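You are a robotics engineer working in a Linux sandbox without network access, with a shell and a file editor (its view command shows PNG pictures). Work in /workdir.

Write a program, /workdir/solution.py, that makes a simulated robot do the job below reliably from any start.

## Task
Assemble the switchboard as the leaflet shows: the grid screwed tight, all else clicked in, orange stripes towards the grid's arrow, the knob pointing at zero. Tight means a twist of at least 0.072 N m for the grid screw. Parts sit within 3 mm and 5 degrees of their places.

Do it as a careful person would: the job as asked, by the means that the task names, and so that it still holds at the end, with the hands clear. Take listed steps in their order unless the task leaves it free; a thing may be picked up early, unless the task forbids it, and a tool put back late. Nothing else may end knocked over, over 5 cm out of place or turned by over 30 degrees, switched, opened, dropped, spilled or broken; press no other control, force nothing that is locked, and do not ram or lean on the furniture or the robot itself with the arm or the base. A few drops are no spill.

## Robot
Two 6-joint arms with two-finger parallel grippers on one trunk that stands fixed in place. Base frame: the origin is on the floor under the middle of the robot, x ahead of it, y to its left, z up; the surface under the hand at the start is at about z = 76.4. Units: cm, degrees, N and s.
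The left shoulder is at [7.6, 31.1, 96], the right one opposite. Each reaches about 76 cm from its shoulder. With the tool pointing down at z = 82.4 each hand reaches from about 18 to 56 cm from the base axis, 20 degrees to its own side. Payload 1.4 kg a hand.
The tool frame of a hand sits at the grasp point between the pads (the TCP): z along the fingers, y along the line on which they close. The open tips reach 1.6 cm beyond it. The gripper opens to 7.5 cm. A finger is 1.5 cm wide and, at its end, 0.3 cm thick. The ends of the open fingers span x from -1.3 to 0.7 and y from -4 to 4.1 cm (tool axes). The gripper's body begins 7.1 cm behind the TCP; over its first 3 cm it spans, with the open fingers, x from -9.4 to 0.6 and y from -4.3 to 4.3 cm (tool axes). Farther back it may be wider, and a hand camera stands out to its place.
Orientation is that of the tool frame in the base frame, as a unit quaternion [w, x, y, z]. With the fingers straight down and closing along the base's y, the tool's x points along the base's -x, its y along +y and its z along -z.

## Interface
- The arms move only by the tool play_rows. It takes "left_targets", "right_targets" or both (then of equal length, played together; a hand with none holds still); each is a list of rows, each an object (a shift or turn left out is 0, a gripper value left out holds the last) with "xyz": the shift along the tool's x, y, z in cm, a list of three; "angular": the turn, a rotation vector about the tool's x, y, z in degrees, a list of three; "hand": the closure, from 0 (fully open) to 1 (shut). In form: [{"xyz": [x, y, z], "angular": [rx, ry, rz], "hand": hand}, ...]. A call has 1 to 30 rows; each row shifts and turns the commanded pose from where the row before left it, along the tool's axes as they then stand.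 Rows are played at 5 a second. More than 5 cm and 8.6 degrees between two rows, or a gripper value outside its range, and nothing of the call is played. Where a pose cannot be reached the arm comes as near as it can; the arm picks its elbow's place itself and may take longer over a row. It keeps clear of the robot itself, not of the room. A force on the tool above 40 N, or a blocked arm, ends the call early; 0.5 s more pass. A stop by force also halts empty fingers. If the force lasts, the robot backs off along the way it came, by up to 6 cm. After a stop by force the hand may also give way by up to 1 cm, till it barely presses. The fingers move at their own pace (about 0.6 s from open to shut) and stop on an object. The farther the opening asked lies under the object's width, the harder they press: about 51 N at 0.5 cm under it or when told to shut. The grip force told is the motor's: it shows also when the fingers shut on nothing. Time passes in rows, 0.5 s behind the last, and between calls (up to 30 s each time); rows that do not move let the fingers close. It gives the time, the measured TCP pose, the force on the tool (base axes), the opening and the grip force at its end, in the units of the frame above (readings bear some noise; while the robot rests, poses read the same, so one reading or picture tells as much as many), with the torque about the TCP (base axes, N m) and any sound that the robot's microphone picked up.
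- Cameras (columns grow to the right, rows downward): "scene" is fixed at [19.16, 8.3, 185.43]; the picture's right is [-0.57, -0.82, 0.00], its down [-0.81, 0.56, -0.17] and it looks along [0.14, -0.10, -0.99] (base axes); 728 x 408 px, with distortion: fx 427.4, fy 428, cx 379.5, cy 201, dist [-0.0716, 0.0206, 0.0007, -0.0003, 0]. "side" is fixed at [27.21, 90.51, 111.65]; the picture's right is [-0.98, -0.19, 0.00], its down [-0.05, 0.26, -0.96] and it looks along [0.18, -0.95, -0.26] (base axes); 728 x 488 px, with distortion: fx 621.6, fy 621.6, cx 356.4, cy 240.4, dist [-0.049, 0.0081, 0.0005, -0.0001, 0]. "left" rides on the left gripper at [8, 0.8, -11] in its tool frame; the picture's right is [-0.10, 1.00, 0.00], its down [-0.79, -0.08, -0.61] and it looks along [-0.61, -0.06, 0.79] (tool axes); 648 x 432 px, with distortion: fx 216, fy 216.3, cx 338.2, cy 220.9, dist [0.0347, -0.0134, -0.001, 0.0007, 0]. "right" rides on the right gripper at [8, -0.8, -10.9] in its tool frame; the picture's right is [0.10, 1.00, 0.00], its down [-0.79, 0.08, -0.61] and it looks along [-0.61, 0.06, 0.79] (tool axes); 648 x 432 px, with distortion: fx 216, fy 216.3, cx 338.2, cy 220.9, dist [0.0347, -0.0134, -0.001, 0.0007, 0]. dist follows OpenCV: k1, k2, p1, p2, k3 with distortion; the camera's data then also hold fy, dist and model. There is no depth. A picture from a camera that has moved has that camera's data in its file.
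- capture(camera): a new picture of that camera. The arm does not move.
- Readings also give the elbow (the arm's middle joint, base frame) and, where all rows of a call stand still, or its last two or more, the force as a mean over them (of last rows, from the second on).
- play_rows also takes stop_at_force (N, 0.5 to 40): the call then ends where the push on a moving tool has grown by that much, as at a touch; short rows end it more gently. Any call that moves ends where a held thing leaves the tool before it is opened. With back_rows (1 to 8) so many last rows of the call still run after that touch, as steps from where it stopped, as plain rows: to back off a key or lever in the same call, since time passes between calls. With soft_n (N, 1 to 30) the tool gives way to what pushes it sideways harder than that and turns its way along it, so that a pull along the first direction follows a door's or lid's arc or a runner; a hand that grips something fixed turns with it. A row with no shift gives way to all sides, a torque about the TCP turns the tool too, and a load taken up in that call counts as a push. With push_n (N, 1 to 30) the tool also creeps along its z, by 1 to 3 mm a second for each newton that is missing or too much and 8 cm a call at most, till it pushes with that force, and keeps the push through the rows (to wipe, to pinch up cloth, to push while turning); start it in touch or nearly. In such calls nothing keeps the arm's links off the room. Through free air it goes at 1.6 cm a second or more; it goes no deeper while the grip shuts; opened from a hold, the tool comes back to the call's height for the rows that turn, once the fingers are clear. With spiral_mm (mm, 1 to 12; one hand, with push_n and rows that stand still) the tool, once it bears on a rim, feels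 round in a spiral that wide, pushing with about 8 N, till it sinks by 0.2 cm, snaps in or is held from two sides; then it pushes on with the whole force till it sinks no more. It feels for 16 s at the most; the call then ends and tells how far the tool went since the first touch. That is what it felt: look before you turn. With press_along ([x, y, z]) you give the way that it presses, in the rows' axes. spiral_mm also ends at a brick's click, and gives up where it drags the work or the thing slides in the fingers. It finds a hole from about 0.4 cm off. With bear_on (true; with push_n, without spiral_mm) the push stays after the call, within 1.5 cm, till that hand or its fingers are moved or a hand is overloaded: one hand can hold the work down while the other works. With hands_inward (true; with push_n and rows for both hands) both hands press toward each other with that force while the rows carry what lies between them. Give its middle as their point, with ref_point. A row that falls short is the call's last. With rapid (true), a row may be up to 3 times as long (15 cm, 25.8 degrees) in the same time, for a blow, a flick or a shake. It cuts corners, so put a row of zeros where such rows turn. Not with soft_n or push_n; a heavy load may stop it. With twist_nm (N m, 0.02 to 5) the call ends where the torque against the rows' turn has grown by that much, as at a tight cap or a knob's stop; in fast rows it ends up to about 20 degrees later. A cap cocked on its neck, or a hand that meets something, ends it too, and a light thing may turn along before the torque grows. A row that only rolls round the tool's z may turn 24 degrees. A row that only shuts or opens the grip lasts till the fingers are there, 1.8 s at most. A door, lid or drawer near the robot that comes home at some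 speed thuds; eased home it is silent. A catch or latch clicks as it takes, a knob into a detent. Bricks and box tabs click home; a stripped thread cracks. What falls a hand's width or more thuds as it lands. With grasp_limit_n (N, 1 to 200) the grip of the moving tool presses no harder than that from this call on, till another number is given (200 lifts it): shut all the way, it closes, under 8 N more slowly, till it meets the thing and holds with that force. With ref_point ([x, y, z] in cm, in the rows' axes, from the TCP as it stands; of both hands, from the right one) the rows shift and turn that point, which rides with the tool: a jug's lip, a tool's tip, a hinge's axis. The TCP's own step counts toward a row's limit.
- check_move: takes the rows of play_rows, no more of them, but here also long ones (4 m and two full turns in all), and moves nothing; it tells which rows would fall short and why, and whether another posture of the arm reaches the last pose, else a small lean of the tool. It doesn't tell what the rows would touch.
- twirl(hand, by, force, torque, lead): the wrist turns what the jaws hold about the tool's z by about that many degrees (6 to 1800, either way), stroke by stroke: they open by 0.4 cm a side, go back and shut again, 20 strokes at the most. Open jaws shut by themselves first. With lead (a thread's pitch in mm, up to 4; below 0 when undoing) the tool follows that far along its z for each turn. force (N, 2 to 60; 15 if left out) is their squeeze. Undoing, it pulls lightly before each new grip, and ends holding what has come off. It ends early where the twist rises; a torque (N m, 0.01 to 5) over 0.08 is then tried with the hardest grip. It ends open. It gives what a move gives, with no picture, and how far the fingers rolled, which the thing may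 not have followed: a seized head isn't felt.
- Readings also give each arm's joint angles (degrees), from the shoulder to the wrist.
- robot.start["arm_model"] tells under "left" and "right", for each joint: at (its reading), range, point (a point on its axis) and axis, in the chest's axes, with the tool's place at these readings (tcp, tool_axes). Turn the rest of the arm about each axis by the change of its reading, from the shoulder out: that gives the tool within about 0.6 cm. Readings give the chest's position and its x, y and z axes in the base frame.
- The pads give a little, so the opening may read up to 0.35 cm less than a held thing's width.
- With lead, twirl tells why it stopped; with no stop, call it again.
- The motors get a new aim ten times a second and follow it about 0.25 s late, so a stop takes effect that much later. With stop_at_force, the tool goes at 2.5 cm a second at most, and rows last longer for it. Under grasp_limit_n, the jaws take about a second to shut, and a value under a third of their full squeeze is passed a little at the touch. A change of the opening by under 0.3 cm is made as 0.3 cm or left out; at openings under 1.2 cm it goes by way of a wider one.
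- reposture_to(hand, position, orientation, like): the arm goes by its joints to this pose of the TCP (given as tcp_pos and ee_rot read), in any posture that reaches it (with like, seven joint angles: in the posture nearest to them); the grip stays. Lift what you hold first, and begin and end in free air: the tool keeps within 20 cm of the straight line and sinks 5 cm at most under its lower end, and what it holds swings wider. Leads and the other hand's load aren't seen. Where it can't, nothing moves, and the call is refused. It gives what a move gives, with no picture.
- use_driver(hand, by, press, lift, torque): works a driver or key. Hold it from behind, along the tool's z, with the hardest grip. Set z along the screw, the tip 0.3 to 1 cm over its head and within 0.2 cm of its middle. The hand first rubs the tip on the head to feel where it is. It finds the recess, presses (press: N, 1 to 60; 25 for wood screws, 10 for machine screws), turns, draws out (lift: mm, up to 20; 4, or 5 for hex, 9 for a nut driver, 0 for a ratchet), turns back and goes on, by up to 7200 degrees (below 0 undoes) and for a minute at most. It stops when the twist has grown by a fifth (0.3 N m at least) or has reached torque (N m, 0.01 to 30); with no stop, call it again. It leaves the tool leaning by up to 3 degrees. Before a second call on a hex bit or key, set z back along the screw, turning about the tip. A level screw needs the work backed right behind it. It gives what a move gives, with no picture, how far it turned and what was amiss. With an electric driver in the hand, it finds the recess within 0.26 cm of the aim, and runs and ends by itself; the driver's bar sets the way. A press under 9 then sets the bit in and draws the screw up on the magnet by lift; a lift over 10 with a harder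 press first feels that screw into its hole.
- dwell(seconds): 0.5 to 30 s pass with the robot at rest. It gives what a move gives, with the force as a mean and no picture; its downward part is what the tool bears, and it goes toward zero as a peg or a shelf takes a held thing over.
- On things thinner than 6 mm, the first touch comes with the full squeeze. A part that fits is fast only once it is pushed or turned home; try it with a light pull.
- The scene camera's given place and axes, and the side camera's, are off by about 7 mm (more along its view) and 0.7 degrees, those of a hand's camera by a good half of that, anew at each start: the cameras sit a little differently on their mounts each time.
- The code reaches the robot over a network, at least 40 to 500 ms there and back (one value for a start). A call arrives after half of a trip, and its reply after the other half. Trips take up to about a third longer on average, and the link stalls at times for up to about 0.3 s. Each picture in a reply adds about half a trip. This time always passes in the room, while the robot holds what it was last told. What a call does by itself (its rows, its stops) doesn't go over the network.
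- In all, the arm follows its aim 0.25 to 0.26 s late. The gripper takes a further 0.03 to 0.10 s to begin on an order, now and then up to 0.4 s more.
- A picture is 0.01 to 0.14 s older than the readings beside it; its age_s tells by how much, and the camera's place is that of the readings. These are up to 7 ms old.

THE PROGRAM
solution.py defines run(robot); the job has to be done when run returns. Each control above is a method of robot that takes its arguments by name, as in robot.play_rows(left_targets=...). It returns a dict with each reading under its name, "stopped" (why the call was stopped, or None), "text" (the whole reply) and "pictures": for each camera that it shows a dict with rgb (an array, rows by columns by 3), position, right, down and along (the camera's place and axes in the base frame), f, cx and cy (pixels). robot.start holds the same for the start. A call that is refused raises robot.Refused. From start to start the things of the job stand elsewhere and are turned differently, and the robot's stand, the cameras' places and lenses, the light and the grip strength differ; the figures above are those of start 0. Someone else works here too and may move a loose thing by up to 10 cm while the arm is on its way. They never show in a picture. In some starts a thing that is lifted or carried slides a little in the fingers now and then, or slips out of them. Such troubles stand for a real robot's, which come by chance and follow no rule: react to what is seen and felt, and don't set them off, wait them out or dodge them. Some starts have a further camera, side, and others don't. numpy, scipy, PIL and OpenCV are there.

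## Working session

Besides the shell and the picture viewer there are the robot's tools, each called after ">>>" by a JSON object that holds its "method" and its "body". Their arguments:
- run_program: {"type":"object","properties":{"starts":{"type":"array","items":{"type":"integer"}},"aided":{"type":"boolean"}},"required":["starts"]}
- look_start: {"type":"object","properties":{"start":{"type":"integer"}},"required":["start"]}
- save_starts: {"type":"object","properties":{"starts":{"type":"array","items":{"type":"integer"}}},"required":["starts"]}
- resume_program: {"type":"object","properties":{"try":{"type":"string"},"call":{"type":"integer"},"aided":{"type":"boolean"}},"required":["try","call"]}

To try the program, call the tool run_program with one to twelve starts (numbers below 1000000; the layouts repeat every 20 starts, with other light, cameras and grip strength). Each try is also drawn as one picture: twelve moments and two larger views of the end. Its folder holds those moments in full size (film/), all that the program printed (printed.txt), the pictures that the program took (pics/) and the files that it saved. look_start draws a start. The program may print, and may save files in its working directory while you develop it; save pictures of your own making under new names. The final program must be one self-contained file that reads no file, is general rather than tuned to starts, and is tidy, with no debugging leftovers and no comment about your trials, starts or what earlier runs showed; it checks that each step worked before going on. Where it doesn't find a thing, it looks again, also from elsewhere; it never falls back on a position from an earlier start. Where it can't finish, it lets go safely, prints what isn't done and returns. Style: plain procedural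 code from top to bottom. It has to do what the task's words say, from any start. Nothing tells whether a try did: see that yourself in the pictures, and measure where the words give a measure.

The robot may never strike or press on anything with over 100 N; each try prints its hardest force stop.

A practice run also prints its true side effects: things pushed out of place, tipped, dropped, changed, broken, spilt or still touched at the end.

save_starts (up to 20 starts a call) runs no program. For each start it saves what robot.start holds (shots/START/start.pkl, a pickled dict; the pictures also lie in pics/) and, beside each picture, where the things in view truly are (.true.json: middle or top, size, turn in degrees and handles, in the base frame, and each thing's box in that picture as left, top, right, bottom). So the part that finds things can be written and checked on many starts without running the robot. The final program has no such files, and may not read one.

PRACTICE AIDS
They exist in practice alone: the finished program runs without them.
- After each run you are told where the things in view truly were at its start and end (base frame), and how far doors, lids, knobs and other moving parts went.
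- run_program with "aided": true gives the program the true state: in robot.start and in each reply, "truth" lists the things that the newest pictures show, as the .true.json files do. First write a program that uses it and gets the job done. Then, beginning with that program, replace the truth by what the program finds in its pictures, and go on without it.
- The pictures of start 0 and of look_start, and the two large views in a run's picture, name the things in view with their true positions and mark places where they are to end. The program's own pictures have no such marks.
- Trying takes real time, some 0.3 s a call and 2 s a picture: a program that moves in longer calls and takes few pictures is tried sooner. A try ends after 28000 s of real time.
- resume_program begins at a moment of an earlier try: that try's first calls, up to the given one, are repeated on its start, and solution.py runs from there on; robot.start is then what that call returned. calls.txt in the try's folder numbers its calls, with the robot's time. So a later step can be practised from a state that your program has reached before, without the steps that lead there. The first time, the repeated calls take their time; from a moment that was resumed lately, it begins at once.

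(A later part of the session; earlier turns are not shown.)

```bash
cd /workdir; cat src/a_base.py src/b_models.py src/f_moves.py
```

```text
import functools
import itertools
from types import SimpleNamespace as Record

import cv2
import numpy as np
from scipy.optimize import linear_sum_assignment
from scipy.spatial import ConvexHull
from scipy.spatial.transform import Rotation

cv2.setNumThreads(1)
inv = np.linalg.inv
norm = np.linalg.norm
UP = np.array([0.0, 0.0, 1.0])


# ---------------------------------------------------------------- poses (cm and degrees)

def turn(vector):
    """Rotation matrix of a rotation vector."""
    return cv2.Rodrigues(np.radians(np.asarray(vector, float)))[0]


def turn_vector(matrix):
    return np.degrees(Rotation.from_matrix(matrix[:3, :3]).as_rotvec())


def pose(place=(0, 0, 0), axes=np.eye(3)):
    result = np.eye(4)
    result[:3, :3], result[:3, 3] = axes, place
    return result


def flat(x, y, z, yaw=0.0):
    return pose((x, y, z), turn((0, 0, yaw)))


def yaw_of(frame):
    return np.degrees(np.arctan2(frame[1, 0], frame[0, 0]))


def carry(frame, points):
    return np.asarray(points) @ frame[:3, :3].T + frame[:3, 3]


def shifted(frame, shift):
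    return pose(frame[:3, 3] + shift, frame[:3, :3])


def nudged(frame, twist, pivot=None):
    """The frame shifted by twist[:3] and turned by twist[3:] about the pivot, both in outer axes."""
    pivot = frame[:3, 3] if pivot is None else pivot
    spin = turn(twist[3:])
    return pose(pivot + twist[:3] + spin @ (frame[:3, 3] - pivot), spin @ frame[:3, :3])


def twist_between(a, b, point=(0, 0, 0)):
    """Shift of a point that rides on the frame, and the turn, that lead from a to b."""
    return np.r_[carry(b, point) - carry(a, point), turn_vector(b[:3, :3] @ a[:3, :3].T)]


def unit(vector):
    return vector / (norm(vector, axis=-1, keepdims=True) + 1e-12)


def angle_between(a, b):
    return np.degrees(np.arccos(np.clip(unit(np.asarray(a, float)) @ unit(np.asarray(b, float)), -1, 1)))


def turn_onto(a, b):
    """The shortest turn that brings one direction onto another."""
    return turn(unit(np.cross(a, b)) * angle_between(a, b))


def wrap(angle, period=360.0):
    return (angle + period / 2) % period - period / 2


# ---------------------------------------------------------------- solids made of convex pieces

# Colour from above in white light; how far its hue may stray; how much brighter and darker it may look (log units).
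PAINTS = dict(cloth=(167, 152, 155, 0.016, 0.2, 0.6), wood=(132, 108, 78, 0.04, 0.3, 0.6),
              white=(190, 190, 188, 0.018, 0.55, 0.3), grey=(146, 149, 152, 0.018, 0.17, 0.25),
              black=(60, 61, 63, 0.025, 0.25, 0.45), slate=(84, 85, 88, 0.025, 0.2, 0.4),
              orange=(195, 105, 65, 0.18, 0.3, 0.4),
              red=(155, 55, 52, 0.35, 0.4, 0.5), gold=(178, 155, 104, 0.025, 0.2, 0.25),
              brass=(120, 88, 25, 0.2, 0.4, 0.5), yellow=(175, 140, 50, 0.15, 0.3, 0.4),
              steel=(105, 104, 103, 0.03, 0.45, 0.5), hole=(50, 50, 50, 0.035, 0.4, 0.8),
              paper=(150, 150, 143, 0.03, 0.3, 0.6), leaf=(150, 142, 118, 0.05, 0.2, 0.4),
              other=(100, 100, 100, 9, 9, 9))
PAINT = {name: index for index, name in enumerate(PAINTS)}
COLOURS, LEEWAYS = np.log(np.array(list(PAINTS.values()))[:, :3] + 6), np.array(list(PAINTS.values()))[:, 3:]


def piece(points, paint):
    """The convex hull of the points: its corners, face planes, edges and the faces beside each edge."""
    points = np.asarray(points, float)
    hull = ConvexHull(points)
    planes, face = np.unique(hull.equations.round(5) + 0.0, axis=0, return_inverse=True)
    edges, beside = [], []
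    for a, neighbours in enumerate(hull.neighbors):
        for k, b in enumerate(neighbours):
            if a < b and face[a] != face[b]:
                start, end = points[np.delete(hull.simplices[a], k)]
                stops = np.linspace(start, end, 2 + int(norm(end - start) / 3))
                edges += list(zip(stops[:-1], stops[1:]))
                beside += [planes[[face[a], face[b]], :3]] * (len(stops) - 1)
    return Record(corners=points[hull.vertices], planes=planes, edges=np.array(edges), beside=np.array(beside),
                  paint=PAINT[paint])


def prism(outline, z0, z1, paint):
    return piece([(x, y, z) for x, y in outline for z in (z0, z1)], paint)


def block(x0, x1, y0, y1, z0, z1, paint):
    return prism(list(itertools.product((x0, x1), (y0, y1))), z0, z1, paint)


def slab(half_x, half_y, z0, z1, paint):
    return block(-half_x, half_x, -half_y, half_y, z0, z1, paint)


def circle(x, y, radius, count=16):
    angles = np.arange(count) * 2 * np.pi / count
    radius = radius * (1 + (np.pi / count) ** 2 / 3)
    return np.c_[x + radius * np.cos(angles), y + radius * np.sin(angles)]


def disc(x, y, radius, z0, z1, paint, count=16):
    return prism(circle(x, y, radius, count), z0, z1, paint)


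def rounded_bar(x0, x1, half_y, sign, inner_y, radius, z0, z1, paint):
    """The short side of a frame, with its two outer corners rounded."""
    arc = np.radians([0, 30, 60, 90])
    outline = [(x0, inner_y), (x1, inner_y)]
    for end, way in ((x0, -1), (x1, 1)):
        outline += [(end + way * radius * (np.cos(a) - 1), half_y + radius * (np.sin(a) - 1)) for a in arc]
    return prism([(x, sign * y) for x, y in outline], z0, z1, paint)


def solid(*pieces):
    corners = np.vstack([p.corners for p in pieces])
    low, high = corners.min(0), corners.max(0)
    counts = [len(p.planes) for p in pieces]
    return Record(pieces=pieces, corners=corners, low=low, high=high, middle=(low + high) / 2,
                  radius=norm(high - low) / 2, planes=np.vstack([p.planes for p in pieces]).astype(np.float32),
                  first=np.cumsum([0] + counts[:-1]), owner=np.repeat(np.arange(len(pieces)), counts),
                  paints=np.array([p.paint for p in pieces]), edges=np.vstack([p.edges for p in pieces]),
                  beside=np.vstack([p.beside for p in pieces]))


def cast(bodies, eye, rays):
    """What each ray from the eye meets first: depth, index of the body, paint and surface normal."""
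    if len(rays) > 30000:
        batches = [cast(bodies, eye, batch) for batch in np.array_split(rays, len(rays) // 15000)]
        return tuple(map(np.concatenate, zip(*batches)))
    depth, which = np.full(len(rays), np.inf), np.full(len(rays), -1)
    paint, normal = np.full(len(rays), PAINT["other"]), np.tile(UP, (len(rays), 1))
    for index, body in enumerate(bodies):
        shape, axes = body.shape, body.pose[:3, :3]
        origin, local = (eye - body.pose[:3, 3]) @ axes, rays @ axes + 1e-9
        a, b = (shape.low - origin) / local, (shape.high - origin) / local
        near, far = np.minimum(a, b).max(1), np.maximum(a, b).min(1)
        some = np.flatnonzero((near <= far) & (far > 0) & (near < depth))
        if not len(some):
            continue
        slope = shape.planes[:, :3] @ local[some].T.astype(np.float32) + np.float32(1e-12)
        reach = -(shape.planes[:, :3] @ origin + shape.planes[:, 3]).astype(np.float32)[:, None] / slope
        entries = np.where(slope < 0, reach, -np.inf)
        enter = np.maximum.reduceat(entries, shape.first)
        leave = np.minimum.reduceat(np.where(slope < 0, np.inf, reach), shape.first)
        enter[(enter > leave) | (enter <= 0)] = np.inf
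        met, nearest = enter.argmin(0), enter.min(0)
        hit = nearest < depth[some]
        plane = np.where(shape.owner[:, None] == met[hit], entries[:, hit], -np.inf).argmax(0)
        some = some[hit]
        depth[some], which[some], paint[some] = nearest[hit], index, shape.paints[met[hit]]
        normal[some] = shape.planes[plane, :3] @ axes.T
    return depth, which, paint, normal


# ---------------------------------------------------------------- the kit
# Each part's frame has its origin in the middle of its underside, x towards the arrow and z up.

TABLE_Z, BOARD_Z = 76.4, 77.3
D = dict(bx=7.75, by=9.35, bz=3.6, bw=0.35, bf=0.3, bl=0.6, blz=3.1, py=7.8, pr=0.65, pz=3.1, pz0=1.6, ph=0.26,
         gx=7.3, gy=8.9, gt=0.52, hx=0.65, hy=5.0, hz=1.28, r0=1.86, r1=5.94, sy=6.4, dv=0.1, pitch=2.6, gh=0.335, gpy=7.8, a0=6.38, a1=7.15, ay=0.75,
         mbx=2.05, mby=0.1, mbz=1.43, mz=2.7, mx=2.3, my=1.24, mwy=2.55,
         plx=8.11, ply=9.72, pt=1.7, pr0=1.49, pr1=6.26, pwy=6.6, phx=0.7, phy=5.95, pth=0.43, pz2=2.62,
         rx=2.0, ry=1.1, rz1=3.27, rz0=2.7, ox0=1.2, ox1=1.8, oy=0.75, ot=0.05,
         ix=1.2, iy=0.76, iz=3.07, fx=1.52, fy=0.76, fz=3.12, s0=1.05, s0r=0.37, s1x=-0.88, s1y=0.98, s1r=0.26,
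         shr=0.3, shz=3.6, sx0=1.68, sx1=2.15, sy0=0.7, sy1=2.22, kr=1.35, kz=1.4, k0=0.2, k1=1.16, kw=0.11,
         cr=0.4, cz=1.2, cs=0.17, ct=1.6, st0=12.3, st1=14.75, sty0=-11.0, sty1=-3.0, stz=0.55, bdx=17, bdy=38)


def box_shape():
    w, X, Y, Z = D['bw'], D['bx'], D['by'], D['bz']
    pieces = [slab(7.5, 9.1, 0, D['bf'], "white")]
    for s in (-1, 1):
        pieces += [rounded_bar(-X, X, Y, s, Y - w, w, 0, Z, "white"),
                   block(s * (X - w), s * X, w - Y, Y - w, 0, Z, "white"),
                   block(s * (X - w - D['bl']), s * (X - w), w - Y, Y - w, 0, D['blz'], "white"),
                   disc(0, s * D['py'], D['pr'], D['pz0'], D['pz'], "brass"), disc(0, s * D['py'], D['ph'], D['pz'], D['pz'] + 0.01, "hole")]
    return solid(*pieces)


def grid_shape():
    t, r0, r1, sy, py, h, X, Y = D['gt'], D['r0'], D['r1'], D['sy'], D['gpy'], D['gh'], D['gx'], D['gy']
    pieces = [slab(r0, sy, 0, t, "black"), slab(D['hx'], D['hy'], t, D['hz'], "black"),
              prism([(D['a0'], D['ay']), (D['a0'], -D['ay']), (D['a1'], 0)], t, t + 0.02, "white")]
    for s in (-1, 1):
        pieces += [rounded_bar(-X, X, Y, s, py + h, 0.4, 0, t, "black"),
                   block(s * r1, s * X, -sy, sy, 0, t, "black"),
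                   block(-X, X, s * sy, s * (py - h), 0, t, "black"),
                   block(h, X, s * (py - h), s * (py + h), 0, t, "black"),
                   block(-X, -h, s * (py - h), s * (py + h), 0, t, "black")]
    for row, y in ((1, -1.5), (1, -0.5), (1, 0.5), (1, 1.5), (-1, -0.5), (-1, 0.5)):
        pieces.append(block(row * r0, row * r1, y * D['pitch'] - D['dv'], y * D['pitch'] + D['dv'], 0, t, "black"))
    return solid(*pieces)


def plate_shape():
    t, r0, r1, wy, X, Y = D['pt'], D['pr0'], D['pr1'], D['pwy'], D['plx'], D['ply']
    u = t - D['pth']
    pieces = [slab(r0, wy, u, t, "gold"), slab(D['phx'], D['phy'], t, D['pz2'], "gold")]
    for s in (-1, 1):
        pieces += [rounded_bar(-X, X, Y, s, 9.0, 0.7, 0, t, "gold"),
                   block(s * 7.8, s * X, -9, 9, 0, t, "gold"),
                   block(s * r1, s * 7.8, -wy, wy, u, t, "gold"), block(-7.8, 7.8, s * wy, s * 9, u, t, "gold")]
    return solid(*pieces)


def module_shape(half_y, paint, *details):
    return solid(slab(D['mbx'], half_y - D['mby'], 0, D['mbz'], "slate"), slab(D['mx'], half_y, D['mbz'], D['mz'], paint), *details)


def make_shapes():
    z = D['mz']
    top = lambda x: D['rz0'] + (D['rz1'] - D['rz0']) * (x + D['rx']) / (2 * D['rx'])
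    return dict(
        table=solid(block(-60, 150, -150, 150, -5, 0, "cloth")),
        board=solid(slab(D['bdx'], D['bdy'], -0.9, 0, "wood"), block(D['st0'], D['st1'], D['sty0'], D['sty1'], 0, D['stz'], "wood"),
                    *[block(2, 14, y - 0.4, y + 0.4, 0, 0.8, "wood") for y in (16.5, 32.5)]),
        box=box_shape(), grid=grid_shape(), plate=plate_shape(),
        rocker=module_shape(D['my'], "white", piece([(x, y, h) for y in (-D['ry'], D['ry']) for x in (-D['rx'], D['rx']) for h in (z - 0.2, top(x))], "white"),
                            piece([(x, y, top(x) + d) for y in (-D['oy'], D['oy']) for x in (D['ox0'], D['ox1']) for d in (0, D['ot'])], "orange")),
        indicator=module_shape(D['my'], "white", slab(D['ix'], D['iy'], z, D['iz'], "red")),
        fuse=module_shape(D['my'], "black", slab(D['fx'], D['fy'], z, D['fz'], "slate")),
        socket=module_shape(D['mwy'], "white", disc(D['s0'], 0, D['s0r'], z, z + 0.01, "hole"), *[disc(D['s1x'], s * D['s1y'], D['s1r'], z, z + 0.01, "hole") for s in (-1, 1)]),
        regulator=module_shape(D['mwy'], "grey", disc(0, 0, D['shr'], z, D['shz'], "grey"), *[block(D['sx0'], D['sx1'], s * D['sy0'], s * D['sy1'], z, z + 0.03, "orange") for s in (-1, 1)]),
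        knob=solid(piece([(x, y, h) for radius, h in ((1.35, 0), (1.35, 1.36), (1.19, 1.57)) for x, y in circle(0, 0, radius, 24)], "black"),
                   block(0.2, 1.16, -0.11, 0.11, 1.57, 1.58, "white")),
        driver=solid(*[piece([(x, y, 1.55 + z) for y, radius in ends for x, z in circle(0, 0, radius, 10)], paint)
                       for paint, *ends in (("yellow", (10.1, 1.2), (8.4, 1.6)), ("black", (8.4, 1.6), (4.8, 1.6), (2.3, 1.2)),
                                            ("yellow", (2.3, 1.2), (0.1, 1.1)), ("steel", (0.1, 0.26), (-8.8, 0.26)),
                                            ("black", (-8.8, 0.26), (-10.0, 0.26)))]),
        screw=solid(disc(0, 0, D['cr'], D['cz'], D['ct'], "steel"), disc(0, 0, D['cs'], 0, D['cz'], "steel")),
    )


SHAPES = make_shapes()
STRIP_HOLES = np.array([(13.5, -4.8, 0), (13.5, -9.2, 0)])

# From the board: the leaflet that leans behind it, the floor before the table, and the clutter to either side.
SURROUNDINGS = solid(piece([(x, y, z) for x, z in ((19.45, -0.9), (32, 26), (45, -0.9)) for y in (-21.2, 21.2)], "paper"),
                     piece([(x, y, z) for x, z in ((21.5, -0.9), (34, 26), (45, -0.9)) for y in (-25, 25)], "other"),
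                     block(-200, -27.6, -200, 200, -2, -0.7, "other"), block(32, 200, -200, 200, -2, -0.7, "other"),
                     *[block(-28, 45, s * y, s * 200, -0.9, z, "other") for s in (-1, 1) for y, z in ((47, 5), (60, 17))])


# ---------------------------------------------------------------- the hand, in the tool's frame

FINGER_OUTLINE = np.array([(-3.6, 0, -2.78), (-2.88, 0, -1.6), (-1.74, 0, 0.17), (-1.05, 0, 0.94), (-0.44, 0, 1.61),
                           (0.58, 0.01, 1.62), (0.79, 0.19, 1.36), (0.81, 0.66, -1.4), (0.85, 1.87, -4.35)])


def finger_shape(side):
    tip = [(0.79, 0, 1.36), (0.6, 0, 1.62), (0.75, 0.18, 1.45), (-0.44, 0, 1.62), (-0.44, 0.18, 1.5), (-1.74, 0, 0.17)]
    waist = [(0.82, 0, -1.4), (0.82, 0.66, -1.4), (-2.75, 0, -1.4), (-2.75, 0.66, -1.4)]
    heel = [(x, y, z) for x in (0.9, -5.8) for y in (0, 2.75) for z in (-6.3, -7.9)]
    return solid(*[piece(np.multiply(points, (1, side, 1)), "black") for points in (tip + waist, waist + heel)])


FINGERS = [finger_shape(1), finger_shape(-1)]
PALM = solid(block(-9.6, 1.0, -5.0, 5.0, -9.5, -6.0, "black"), disc(-4.4, 0, 3.1, -20, -9.5, "black"))
LINK = solid(disc(0, 0, 6.0, -5, 30, "other", 8))


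# ---------------------------------------------------------------- moving the arms

FULL_OPENING = 7.5


def note(reply):
    """Take over the readings of a reply."""
    world.reply = reply
    world.clicks += any(line.startswith("heard:") and ("snap" in line or "click" in line) for line in reply["text"].split("\n"))
    for hand in world.hands:
        hand.read = pose(reply[hand.name + "_tcp_pos"],
                         Rotation.from_quat(np.roll(reply[hand.name + "_ee_rot"], -1)).as_matrix())
        hand.width, hand.squeeze = reply[hand.name + "_width"], reply[hand.name + "_grip_force"]
        hand.force = np.array(reply.get(hand.name + "_mean force", reply[hand.name + "_ft_force"]), float)
        hand.torque = np.array(reply[hand.name + "_torque"], float)
        if hand.last_read is None or np.abs(hand.read - hand.last_read).max() > 0.025:
            hand.last_read = hand.read
            note_joints(hand, arm_joints(inv(hand.shoulder) @ shifted(hand.read, -hand.bias)))
    return reply


def meet_robot(robot):
    world.robot, start = robot, robot.start
    chest = pose(start["chest position"], np.transpose(start["chest axes"]))
    for name in ("left", "right"):
        points = carry(chest, start["arm_model"][name]["point"])
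        world.hands.append(Record(name=name, shoulder=flat(*points[0, :2], points[1, 2]), error=ERROR_MEAN.copy(),
                                  slot=new_slot(ERROR_DOUBT), joints=np.zeros(6), last_read=None, aim=None, held=None,
                                  sightings=[], bias=np.zeros(3), parked=True, calibrated=False))
    note(start)
    for hand in world.hands:
        hand.mount = inv(hand.read) @ make_view(start["pictures"][hand.name]).pose


def mean_pose(frames):
    return nudged(frames[0], np.median([twist_between(frames[0], frame) for frame in frames], axis=0))


def reckoned_mount(hand):
    """The camera's pose on the tool as the motors reckon it, and the constant shift that the tool's reading bears."""
    reads, cameras = np.swapaxes(hand.sightings, 0, 1)
    mount = mean_pose(inv(reads) @ cameras)
    slopes = np.dstack([reads[:, :3, :3], np.tile(np.eye(3), (len(reads), 1, 1))]).reshape(-1, 6)
    misses = (reads - cameras @ inv(mount))[:, :3, 3].ravel()
    shifts = np.linalg.solve(slopes.T @ slopes + np.diag(np.repeat((0, 0.15), 3)), slopes.T @ misses)
    return pose(-shifts[:3]) @ mount, shifts[3:]


def take_view(hand):
    """A picture from the hand's camera. Its place is steadier than the tool's reading, so the joints follow it."""
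    view = make_view(world.robot.capture(camera=hand.name)["pictures"][hand.name])
    hand.sightings.append((hand.read, view.pose))
    mount, hand.bias = reckoned_mount(hand)
    note_joints(hand, arm_joints(inv(hand.shoulder) @ view.pose @ inv(mount)))
    view.hand, view.width, view.pose = hand, hand.width, tool_of(hand) @ mount_of(hand)
    view.robot = robot_bodies(hand)
    return view


def between(start, end, step=4.5, swing=8.0):
    """Poses along the straight way from one pose to another, the first left out."""
    twist = twist_between(start, end)
    count = int(max(1, np.ceil(max(norm(twist[:3]) / step, norm(twist[3:]) / swing))))
    return [nudged(start, twist * (index + 1) / count) for index in range(count)]


def rows_through(hand, joints):
    """Rows that lead through these postures. A small miss of the last aim is mostly chance, so only a share of it
    is made up for."""
    rows, last = [], hand.shoulder @ arm_pose(hand.joints)
    if hand.aim is not None:
        miss = twist_between(last, hand.aim)
        last = nudged(last, miss * np.interp(norm(miss[:3]) + norm(miss[3:]) / 8, (0.2, 0.5), (0.55, 0)))
    for frame in hand.shoulder @ arm_pose(np.array(joints)):
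        for stop in between(last, frame, 4.9, 8.5):
            step = inv(last) @ stop
            rows.append(dict(xyz=step[:3, 3].tolist(), angular=turn_vector(step).tolist()))
            last = stop
    hand.aim = last
    return rows


def play(hand, rows, **options):
    """Plays rows; tells whether they all ran."""
    aim, hand.aim = hand.aim, None
    for first in range(0, len(rows), 30):
        try:
            reply = note(world.robot.play_rows(**{hand.name + "_targets": rows[first:first + 30]}, **options))
        except world.robot.Refused:
            return False
        if reply["stopped"] or "out of reach" in reply["text"]:
            world.stop = reply["text"]
            return False
    hand.aim = None if "push_n" in options else aim
    return True


def slide(hand, *tools, step=4.5, swing=8.0, **options):
    """Move the tool straight through these true poses, unless that would stretch the arm; tells whether it got there."""
    way = [tool_of(hand)]
    for tool in tools:
        way += between(way[-1], tool, step, swing)
    joints, world.stop = joints_for(hand, way[1:]), ""
    if joint_room(joints[-1]) < min(-2, joint_room(hand.joints) - 0.5):
        return False
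    return play(hand, rows_through(hand, joints), **options)


def settle(hand, tool, within=0.07, tries=4):
    """The joints' friction leaves the tool a little off its aim: close the gap. Tells whether nothing was in the way."""
    for _ in range(tries):
        miss = twist_between(tool_of(hand), tool)
        if norm(miss[:3] * (1, 1, 0.7)) < within and norm(miss[3:]) < 8 * within:
            break
        if not slide(hand, tool) or norm(hand.force) > 22:
            return False
    return True


def closure(opening):
    return float(np.clip(1 - opening / FULL_OPENING, 0, 1))


def set_opening(hand, opening, **options):
    play(hand, [dict(hand=closure(opening))], **options)


def calibrate_camera(hand):
    """Measure how the camera sits on the hand; tells whether enough of the fingers' outline showed."""
    views = []
    for opening in (3.0, 5.0, FULL_OPENING):
        set_opening(hand, opening)
        views.append(take_view(hand))
    hand.mount, world.doubt[hand.slot, hand.slot][MOUNT, MOUNT], share = fit_mount(reckoned_mount(hand)[0], views)
    return share > 0.55
```

```bash
cd /workdir; cat src/g_ways.py src/i_look.py
```

```text
# ---------------------------------------------------------------- finding free ways for a hand

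def lattice(*axes):
    return np.array(list(itertools.product(*axes)), float)


def along_edges(pieces, spacing):
    points = [np.linspace(a, b, 2 + int(norm(b - a) / spacing)) for part in pieces for a, b in part.edges]
    return np.unique(np.vstack(points).round(2), axis=0)


FINGER_POINTS = np.vstack([along_edges(FINGERS[0].pieces[:1], 0.7), along_edges(FINGERS[0].pieces[1:], 2.0)])
PALM_POINTS = np.vstack([lattice(np.linspace(-9.6, 1, 7), np.linspace(-5, 5, 7), [-6.2]),
                         lattice((-9.6, -4.3, 1), (-5, 0, 5), [-10]), lattice((-8, -1), (-3.5, 3.5), (-14, -19))])
CAMERA_POINTS = lattice((-1.6, 0, 1.6), (-1.6, 0, 1.6), (0.2, -3.2))
HEADROOM = Record(shape=SHAPES["table"], pose=flat(0, 0, BOARD_Z + 4.7))


def obstacles(*but):
    return scenery(but + tuple(hand.held for hand in world.hands))


def gaps(points, bodies, most=4.0):
    """Each point's distance from the nearest body, up to a limit."""
    result = np.full(len(points), most)
    low, high = points.min(0) - most, points.max(0) + most
    for body in bodies:
        shape, middle = body.shape, middle_of(body)
        if norm(middle - np.clip(middle, low, high)) > shape.radius:
            continue
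        local = (points - body.pose[:3, 3]) @ body.pose[:3, :3]
        near = np.flatnonzero(np.maximum(shape.low - local, local - shape.high).max(1) < result)
        if len(near):
            heights = shape.planes[:, :3] @ local[near].T.astype(np.float32) + shape.planes[:, 3:]
            result[near] = np.minimum(result[near], np.maximum.reduceat(heights, shape.first).min(0))
    return result


def hand_points(hand, opening):
    """Points all over the hand, and the berth that each wants: it grows away from the fingertips."""
    finger = FINGER_POINTS + (0, opening / 2, 0)
    points = np.vstack([finger, finger * (1, -1, 1), PALM_POINTS, carry(hand.mount, CAMERA_POINTS)])
    return points, 0.055 * norm(points[:, [0, 2]] - (0, 1.6), axis=1) - 0.03


def clearance(hand, tools, opening, bodies, load=None, most=1.5):
    """For each tool pose, the least gap between the hand with its load and the bodies, less the berth."""
    points, berth = hand_points(hand, opening)
    if load is not None:
        carried = carry(load.grip, along_edges(load.shape.pieces, 2.5)[::1 + len(load.shape.pieces) // 4])
        points, berth = np.vstack([points, carried]), np.r_[berth, np.zeros(len(carried))]
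    least = []
    for batch in np.array_split(tools, 1 + len(tools) // 200):
        placed = points @ np.swapaxes(batch[:, :3, :3], 1, 2) + batch[:, None, :3, 3]
        least.append((gaps(placed.reshape(-1, 3), bodies, most).reshape(len(batch), -1) - berth).min(1))
    return np.concatenate(least)


def lifted_joints(hand, tool, height):
    """The joints with the tool about that much higher; it moves in or out where the arm cannot go straight up."""
    inward = unit((hand.shoulder[:3, 3] - tool[:3, 3]) * (1, 1, 0))
    shifts = [height * (share * UP + back * inward) for share in (1, 0.7, 0.4, 0) for back in (0, 0.3, 0.6, -0.3)]
    joints = joints_for(hand, poses(tool[:3, 3] + shifts[:-3], tool[:3, :3]))
    return joints[np.argmax(joint_room(joints) > min(2.5, joint_room(joints[-1]) - 0.1))]


def sweep(hand, start, end):
    """Joints along the even way from one posture to another, spaced so that each step makes one row."""
    fine = np.linspace(start, end, 80)
    tools = arm_pose(fine)
    cosine = (np.einsum("nij,nij->n", tools[1:, :3, :3], tools[:-1, :3, :3]) - 1) / 2
    rows = np.r_[0, np.cumsum(np.maximum(norm(np.diff(tools[:, :3, 3], axis=0), axis=1) / 4.4,
                                         np.degrees(np.arccos(np.clip(cosine, -1, 1))) / 8.2) + 1e-9)]
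    return start + np.outer(np.interp(np.linspace(0, rows[-1], int(rows[-1]) + 2), rows, np.linspace(0, 1, 80)), end - start)


def route(hand, goal, opening):
    """Rows that rise as far as needed, cross over and come down at the goal. Long ways pass over everything."""
    ends, bodies = (tool_of(hand), goal), obstacles()
    bodies += [HEADROOM] * int(norm(ends[0][:2, 3] - goal[:2, 3]) > 10)
    width = hand.width if opening is None else max(opening, hand.width)

    def room(joints):
        return clearance(hand, true_pose(hand, np.array(joints)), width, bodies, hand.held, 4.0)

    steps = [[lifted_joints(hand, end, height) for height in (0, 1.5, 3, 5, 7, 10, 14)] for end in ends]
    steps = [joints[np.argmax(np.minimum(room(joints), 1.2)):] for joints in steps]
    for extra in range(5):
        way = sweep(hand, *(joints[min(extra, len(joints) - 1)] for joints in steps))
        from_ends = np.minimum(np.arange(len(way)), np.arange(len(way))[::-1])
        if (room(way) > np.minimum(1.1 + 0.5 * from_ends, 2.4)).all():
            break
    rise = between(ends[0], true_pose(hand, way[0]), 2.5) if norm(way[0] - hand.joints) > 0.5 else []
    fall = between(true_pose(hand, way[-1]), goal, 2.0)
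    rows = rows_through(hand, np.vstack([joints_for(hand, rise + [true_pose(hand, way[0])])[:-1], way[1:],
                                         joints_for(hand, fall)]))
    # The forearm sinks after its motor with a delay, so a way that bends the elbow ends with a pause.
    rows += [{} for _ in range(min(int((joints_for(hand, goal)[2] - way[:, 2].min()) / 7), 5))]
    if opening is not None:
        rows[min(len(rise), len(rows) - 1)]["hand"] = closure(opening)
    return rows


def travel(hand, goal, opening=None):
    """Take the hand to a pose, with the other one out of the way; tells whether it got there with its load."""
    if hand.parked:
        hand.parked = False
        for other in world.hands:
            if other is not hand and not other.parked:
                park(other)
    for _ in range(3):
        done = play(hand, route(hand, goal, opening))
        if let_fall(hand):
            return False
        if done and norm(tool_of(hand)[:3, 3] - goal[:3, 3]) < 1.5:
            return True
    return False


def let_fall(hand):
    """Tells whether the hand has just lost its load, which then counts as lost below the hand."""
    part = hand.held
    if part is None or hand.width > 0.5 * hand.held_width:
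        return False
    set_holder(part, None)
    part.pose, part.lost = shifted(part.pose, (BOARD_Z + 1 - middle_of(part)[2]) * UP), True
    return True


def park(hand):
    """Out of the other hand's way, and out of the scene camera's."""
    side = np.sign(hand.shoulder[1, 3])
    hand.parked = False
    travel(hand, pointing((26, 37 * side, 99), 15 * side, 10))
    hand.parked = True


def viewpoint(hand, point, distance, earlier=()):
    """A tool pose from which the camera sees the point past the fingers: steeply, unlike the earlier sight lines,
    and not far from where the hand is. Returns its cost and the pose."""
    yaw, pitch, lean, ahead, scale = lattice(range(-180, 180, 20), range(-30, 60, 12), (-20, 0, 20), (0, 14, 28), (1, 1.25)).T
    axes, mount = pointing((0, 0, 0), yaw, pitch, lean)[:, :3, :3], mount_of(hand)
    rays = np.einsum("nij,nj->ni", axes, turns(1, -ahead)[:, :, 2])
    eyes = point - distance * scale[:, None] * rays
    tools = poses(eyes - axes @ mount[:3, 3], axes)
    joints = joints_for(hand, tools)
    cost = ((np.degrees(np.arccos(np.clip(-rays[:, 2], -1, 1))) / 28) ** 2 + 3 * (scale - 1) + (ahead == 0) * 0.2
            + np.abs(joints - hand.joints).max(1) / 110 + np.where(joint_room(joints) > 4, 0, np.inf))
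    for line in earlier:
        cost += 2.5 * np.maximum(1 - np.degrees(np.arccos(np.clip(rays @ line, -1, 1))) / 38, 0)
    order, bodies = np.argsort(cost)[:np.isfinite(cost).sum()], obstacles()
    for first in range(0, min(len(order), 600), 30):
        some = order[first:first + 30]
        for index in some[clearance(hand, tools[some], FULL_OPENING, bodies, hand.held, 3.0) > 1.3]:
            depth, which, _, _ = cast(bodies, eyes[index], rays[index][None])
            if depth[0] > distance * scale[index] - 0.6 or norm(middle_of(bodies[which[0]]) - point) < 1.5:
                return cost[index], tools[index]
    return np.inf, None


# ---------------------------------------------------------------- looking at things, and looking for them

LEVEL = np.array([1, 1, 0.1, 0.3, 0.3, 6])
SLIDE = np.array([0.8, 0.8, 0, 0, 0, 4])
SEATED = np.array([0.05, 0.05, 0.03, 0.3, 0.3, 0.5])
SLIP = np.array([0.8, 0.04, 0.5, 1.5, 7, 1.5])
LOOKALIKES = (("rocker", "indicator", "fuse"), ("socket", "regulator"))
OVERVIEW = ((0, 4), (-2, 27), (-12, -8), (-8, -28), (8, -18))


def things_of(*kinds):
    return [thing for thing in world.things if thing.kind in kinds]


def find_board(views):
    """The pose of the rectangle of the board's size that is the most wood-coloured against its surroundings."""
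    x, y = np.meshgrid(np.arange(-5, 95, 0.5), np.arange(-75, 75, 0.5), indexing="ij")
    points, yellows, counts = np.stack([x, y, np.full_like(x, BOARD_Z)], -1), 0, 0.2
    for view in views:
        colour, rays = np.log(sample(view.rgb, project(view, points)) + 6), points - view.pose[:3, 3]
        shown, yellow = in_picture(view, carry(inv(view.pose), points)), colour[..., 1] - colour[..., 2]
        if len(views) > 1:
            shown &= (unit(rays)[..., 2] < -0.4) & (cast(view.robot, view.pose[:3, 3], rays.reshape(-1, 3))[0] > 1).reshape(x.shape)
        cloth = np.percentile(yellow[shown], 25) if len(views) == 1 else TONES[2 * PAINT["cloth"], 2]
        yellows, counts = yellows + shown * (np.clip(yellow - cloth, 0, 0.24) - 0.12), counts + shown
    x_near, y_near = np.meshgrid(*[np.arange(-46, 46.1, 0.5)] * 2, indexing="ij")
    best = []
    for yaw in np.arange(-20, 20.1, 0.5):
        along = np.stack([x_near, y_near], -1) @ turn((0, 0, yaw))[:2, :2]
        out = (np.abs(along) - SHAPES["board"].high[:2]).max(-1)
        mask = np.clip(-out, -0.5, 0.5) * np.where(out > -3, out < 2.5, 0.15)
        score = cv2.filter2D(np.float32(yellows / counts), -1, np.float32(mask), borderType=cv2.BORDER_CONSTANT)
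        best.append((score.max(), x.ravel()[score.argmax()], y.ravel()[score.argmax()], BOARD_Z, yaw))
    score, *place = max(best)
    return flat(*place) if score > 25 else None


def found_share(view, group):
    """Fit a group of things to the picture: for each the count of edge points and the share of them that was found."""
    return dict(zip(group, zip(*fit_things(view, group)))) if group else {}


def overall(shares):
    count, share = np.reshape(list(shares), (-1, 2)).T
    return count.sum(), count @ share / max(count.sum(), 1)


def fit_afresh(view, group):
    """Fit a group that shows poorly, as it is and as if it had slid more and more, and keep the best, or none.
    In the fingers a part slides sooner than it tips."""
    memory, outcomes, root = remember(), [], group[0]
    for slack in (0, 0.4, 1, 2.4)[:3 + (root.holder is not None)]:
        restore(memory)
        if root.holder is None:
            loosen(root, slack * (SLIDE if root.kind in ("board", "box") else 0.8 * LEVEL))
        else:
            loosen(root, SLIP * np.repeat((min(slack, 1), slack ** 2 / 6), 3))
        for part in group[1:]:
            loosen(part, 0.12 * slack * LEVEL)
        shares = found_share(view, group)
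        outcomes.append((overall(shares.values())[1] - 0.13 * np.sqrt(slack), shares, remember()))
        if outcomes[-1][0] > 0.66:
            break
    score, shares, state = max(outcomes, key=lambda outcome: outcome[0])
    restore(state if score > 0.42 else memory)
    return shares if score > 0.42 else {thing: (count, 0) for thing, (count, _) in shares.items()}


def agreement(view, groups):
    """The mean share of edges found, over the groups at rest that show well; None unless there are several."""
    counts = [overall(view.shares[thing] for thing in group) for group in groups if group[0].holder is None]
    shares = [share for count, share in counts if count >= 30]
    return np.mean(shares) if len(shares) > 1 else None


def doubt_arm(view, groups, memory):
    """Where most things show off their places at once, try whether the arm's error has been misjudged instead.

    Returns the state from before the picture, with more doubt of the arm if that explains the picture."""
    before, shares, after = agreement(view, groups), view.shares, remember()
    view.all_off = before is not None and before < 0.5
    for slack in (0.25, 0.6) if view.all_off else ():
        restore(memory)
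        world.doubt[view.hand.slot, view.hand.slot] += np.diag((slack * ERROR_DOUBT) ** 2)
        doubtful, view.shares = remember(), found_share(view, list(shares))
        if (agreement(view, groups) or 0) > max(0.6, before + 0.2):
            return doubtful
    restore(after)
    view.shares = shares
    return memory


def refine(view, ignore=()):
    """Refine all poses by a picture. view.seen and view.missed list what showed as it should, and what did not."""
    things = [thing for thing in scenery(ignore)[:-3]
              if thing.holder in (None, view.hand) and thing.kind not in ("driver", "screw")]
    groups = [[thing for thing in family(root) if thing in things] for root in things if root.host is None]
    for root, *_ in groups:
        loosen(root, 0.015 * LEVEL if root.holder is None else 0.06 * SLIP)
    memory, view.shares = remember(), found_share(view, things)
    memory = doubt_arm(view, groups, memory)
    counts = [overall(view.shares[thing] for thing in group) for group in groups]
    poor = [(count, group) for group, (count, share) in zip(groups, counts)
            if count >= 8 and share < 0.64 or any(view.shares[thing][0] > 150 and view.shares[thing][1] < 0.6 for thing in group)]
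    if poor:
        restore(memory)
        view.shares.update(found_share(view, [thing for thing in things if not any(thing in group for _, group in poor)]))
    for count, group in sorted(poor, key=lambda each: -each[0]):
        if count >= 45 or group[0].holder is not None:
            view.shares.update(fit_afresh(view, group))
    view.seen = [thing for thing, (count, share) in view.shares.items() if count >= 8 and share > 0.38]
    view.missed = [thing for thing, (count, share) in view.shares.items() if count >= 30 and share <= 0.38]


def look(hand, ignore=()):
    """Take a picture and refine by it. If all seems off, the arm may still have been settling: look once more."""
    view = take_view(hand)
    memory = remember()
    refine(view, ignore)
    if view.all_off:
        restore(memory)
        play(hand, [{}] * 3)
        view = take_view(hand)
        refine(view, ignore)
    return view


def look_at(point, distance, earlier=(), ignore=()):
    """Bring a camera to where it sees the point, unlike the earlier views if it can, and look."""
    lines, offers = [unit(point - view.pose[:3, 3]) for view in earlier], []
    for hand in world.hands:
        cost, tool = viewpoint(hand, point, distance, lines)
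        cost += 0.8 * hand.parked + norm(point - hand.shoulder[:3, 3]) / 12 + 5 * (hand.held is not None)
        offers.append((cost, hand, tool))
    _, hand, tool = min(offers, key=lambda offer: offer[0])
    if tool is not None:
        travel(hand, tool, None if hand.held else FULL_OPENING)
    view = look(hand, ignore)
    balance(view)
    return view


def whole(thing):
    """A thing and all that sits in it, as one body."""
    parts = family(thing)
    shape = thing.shape if len(parts) == 1 else solid(*[
        piece(carry(inv(thing.pose) @ part.pose, each.corners), list(PAINTS)[each.paint])
        for part in parts for each in part.shape.pieces])
    return Record(kind=thing.kind, shape=shape, thing=thing)


def take_find(thing, offer):
    """Box and plate look the same either way round; they count as facing the way they did."""
    flip = thing.kind in ("box", "plate") and offer.pose[:3, 0] @ thing.pose[:3, 0] < 0
    put(thing, offer.pose @ flat(0, 0, 0, 180 * flip), 0.7 * pose_doubts(offer))


def find_in(views, things):
    """Search the pictures for those of the things that are lost, the large ones first."""
    fineness = dict(tones=[STEEL]) if things[0].kind == "screw" else dict(stride=2)
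    evidences = [evidence(view, scenery(), **fineness) for view in views]
    for kinds in (["box"], ["grid"], ["plate"], ["driver"], sum(LOOKALIKES, ()), ["knob"], ["screw"]):
        wanted = [whole(thing) for thing in things if thing.lost and thing.kind in kinds]
        if wanted:
            seeds = [seed for seed in seeds_of(wanted, evidences, len(wanted) + 7)
                     if all(norm(seed[:2] - dud[:2]) > wanted[0].shape.radius for dud in wanted[0].thing.duds)]
            for body, offer in search(wanted, evidences, scenery(), seeds):
                take_find(body.thing, offer)
                explain(evidences, offer)
    return not any(thing.lost and thing.kind != "driver" for thing in things)


def lose(thing):
    for part in family(thing):
        part.lost = True


def seek(things, near=None):
    """Look for things: round a point first, then all over the board, then from close by."""
    board, tiny = world.things[0], things[0].kind == "screw"
    for thing in things:
        lose(thing)
    tours = [([carry(board.pose, (*spot, 0)) for spot in OVERVIEW], 29)] * (not tiny)
    tours += [([carry(board.pose, (x, y, 0)) for y in ys], 20)
              for x, ys in ((14, (10, -6, -22)), (-2, (-30, -14, 2)), (-16, (2, -16, -34)), (6, (20, 34)), (-14, (34, 18)))]
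    if near is not None:
        tours = [([near, near], 18 if tiny else 26)] * 2 + tours
    earlier = []
    for points, distance in tours:
        for point in points:
            earlier.append(look_at(point, distance, earlier if point is near else ()))
        if find_in(earlier[-max(len(points), 4):], things):
            return True
    return False


def inspect(thing):
    """Look at a loose thing closely from two sides and settle how it lies. Tells whether it is there."""
    views, middle, body = [], middle_of(thing), whole(thing)
    for _ in range(2):
        views.append(look_at(middle, 14 + body.shape.radius, views, ignore=family(thing)))
    others, stride = scenery(family(thing)), 1 + (body.shape.radius > 6)
    evidences = [evidence(view, others, window_round(view, middle, body.shape.radius + 2.5), stride) for view in views]
    rivals = [Record(kind=kind, shape=SHAPES[kind]) for kinds in LOOKALIKES if thing.kind in kinds for kind in kinds]
    seeds = [seed for seed in seeds_of([body], evidences, 3 * (thing.kind == "screw")) if norm((seed - middle)[:2]) < 2.8]
    seed = min(seeds, key=lambda seed: norm(seed - middle), default=middle)
    offers = offers_at(seed, rivals or [body], evidences, others, [thing])
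    best = max((offer for offer in offers if offer.kind == thing.kind), key=worth, default=None)
    if best is None or best.share < 0.45 and best.total < 1.5 * best.covered:
        return False
    if any(offer.kind != thing.kind and 0.93 * offer.total > best.total for offer in offers):
        return False
    take_find(thing, best)
    return True


def sight(hand, part):
    """Look from where the hand is and refine the poses; tells whether the part shows about where it was thought."""
    world.view = view = look(hand)
    if part.kind != "screw":
        return part in view.seen
    balance(view)
    found = refit_screw(part, view)
    hidden, held = found.covered < 30, part.holder is not None
    if found.share > (0.65 if held else 0.5) and not hidden:
        part.pose, part.grip = found.pose, inv(tool_of(hand)) @ found.pose
    return found.share > 0.5 or hidden or held


def faces_right(part, view):
    """Whether the picture shows the part's markings where they are thought to be, rather than on another side."""
    balance(view)
    evidences = [evidence(view, scenery([part]), window_round(view, middle_of(part), part.shape.radius + 1))]
    totals = [exact_support(Record(shape=part.shape, pose=part.pose @ flat(0, 0, 0, yaw)), evidences)[0]
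              for yaw in (0, *(range(20, 341, 20) if part.kind == "knob" else [180]))]
    return part.kind not in VARIANTS or totals[0] > max(totals[1:]) - 10


def learn_arm(hand, point):
    """Learn how a hand's camera sits, and from pictures of the box near the point how its arm is off."""
    board, box = world.things[:2]
    views = []
    for distance in (25, 22, 24, 20, 26, 23):
        _, tool = viewpoint(hand, point, distance, [unit(point - view.pose[:3, 3]) for view in views])
        if tool is None or not travel(hand, tool, FULL_OPENING):
            continue
        hand.calibrated = hand.calibrated or calibrate_camera(hand)
        if box.lost:
            view = take_view(hand)
            balance(view)
            if find_in([view], [box]):
                put(box, flat(*box.pose[:2, 3], BOARD_Z, yaw_of(box.pose)), (2.5, 2.5, 0.02, 0.05, 0.05, 4))
                fit_things(view, [box])
        views.append(look(hand, [board]))
        if sum(box in view.seen for view in views) >= 3 and hand.calibrated:
            return True
    return False


def get_ready():
    """Find the board and the box, and get to know both arms. Tells whether that has worked."""
    for hand in world.hands:
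        park(hand)
    frame = find_board([make_view(world.robot.capture(camera="scene")["pictures"]["scene"])])
    for hand in world.hands:
        if frame is None:
            travel(hand, pointing((42, 0.3 * hand.shoulder[1, 3], 112), 0, -15), FULL_OPENING)
            frame = find_board([take_view(hand)])
    if frame is None:
        return False
    board, point = add_thing("board", frame, np.zeros(6)), carry(frame, (-5, 0, 0))
    for kind in ("box", "grid", "plate", "driver", "knob", "screw", "screw") + 3 * ("rocker",) + sum(LOOKALIKES, ()):
        add_thing(kind, frame, np.zeros(6)).lost = True
    for hand in sorted(world.hands, key=lambda hand: norm(hand.shoulder[:3, 3] - point)):
        if not learn_arm(hand, point) and not (find_box() and learn_arm(hand, middle_of(world.things[1]))):
            return False
    frame = find_board([look_at(carry(frame, (0, y, 0)), 29, ignore=[board]) for y in (-27, 0, 27)])
    put(board, board.pose if frame is None else frame, (0.6, 0.6, 0.01, 0.03, 0.03, 0.6))
    return True
```

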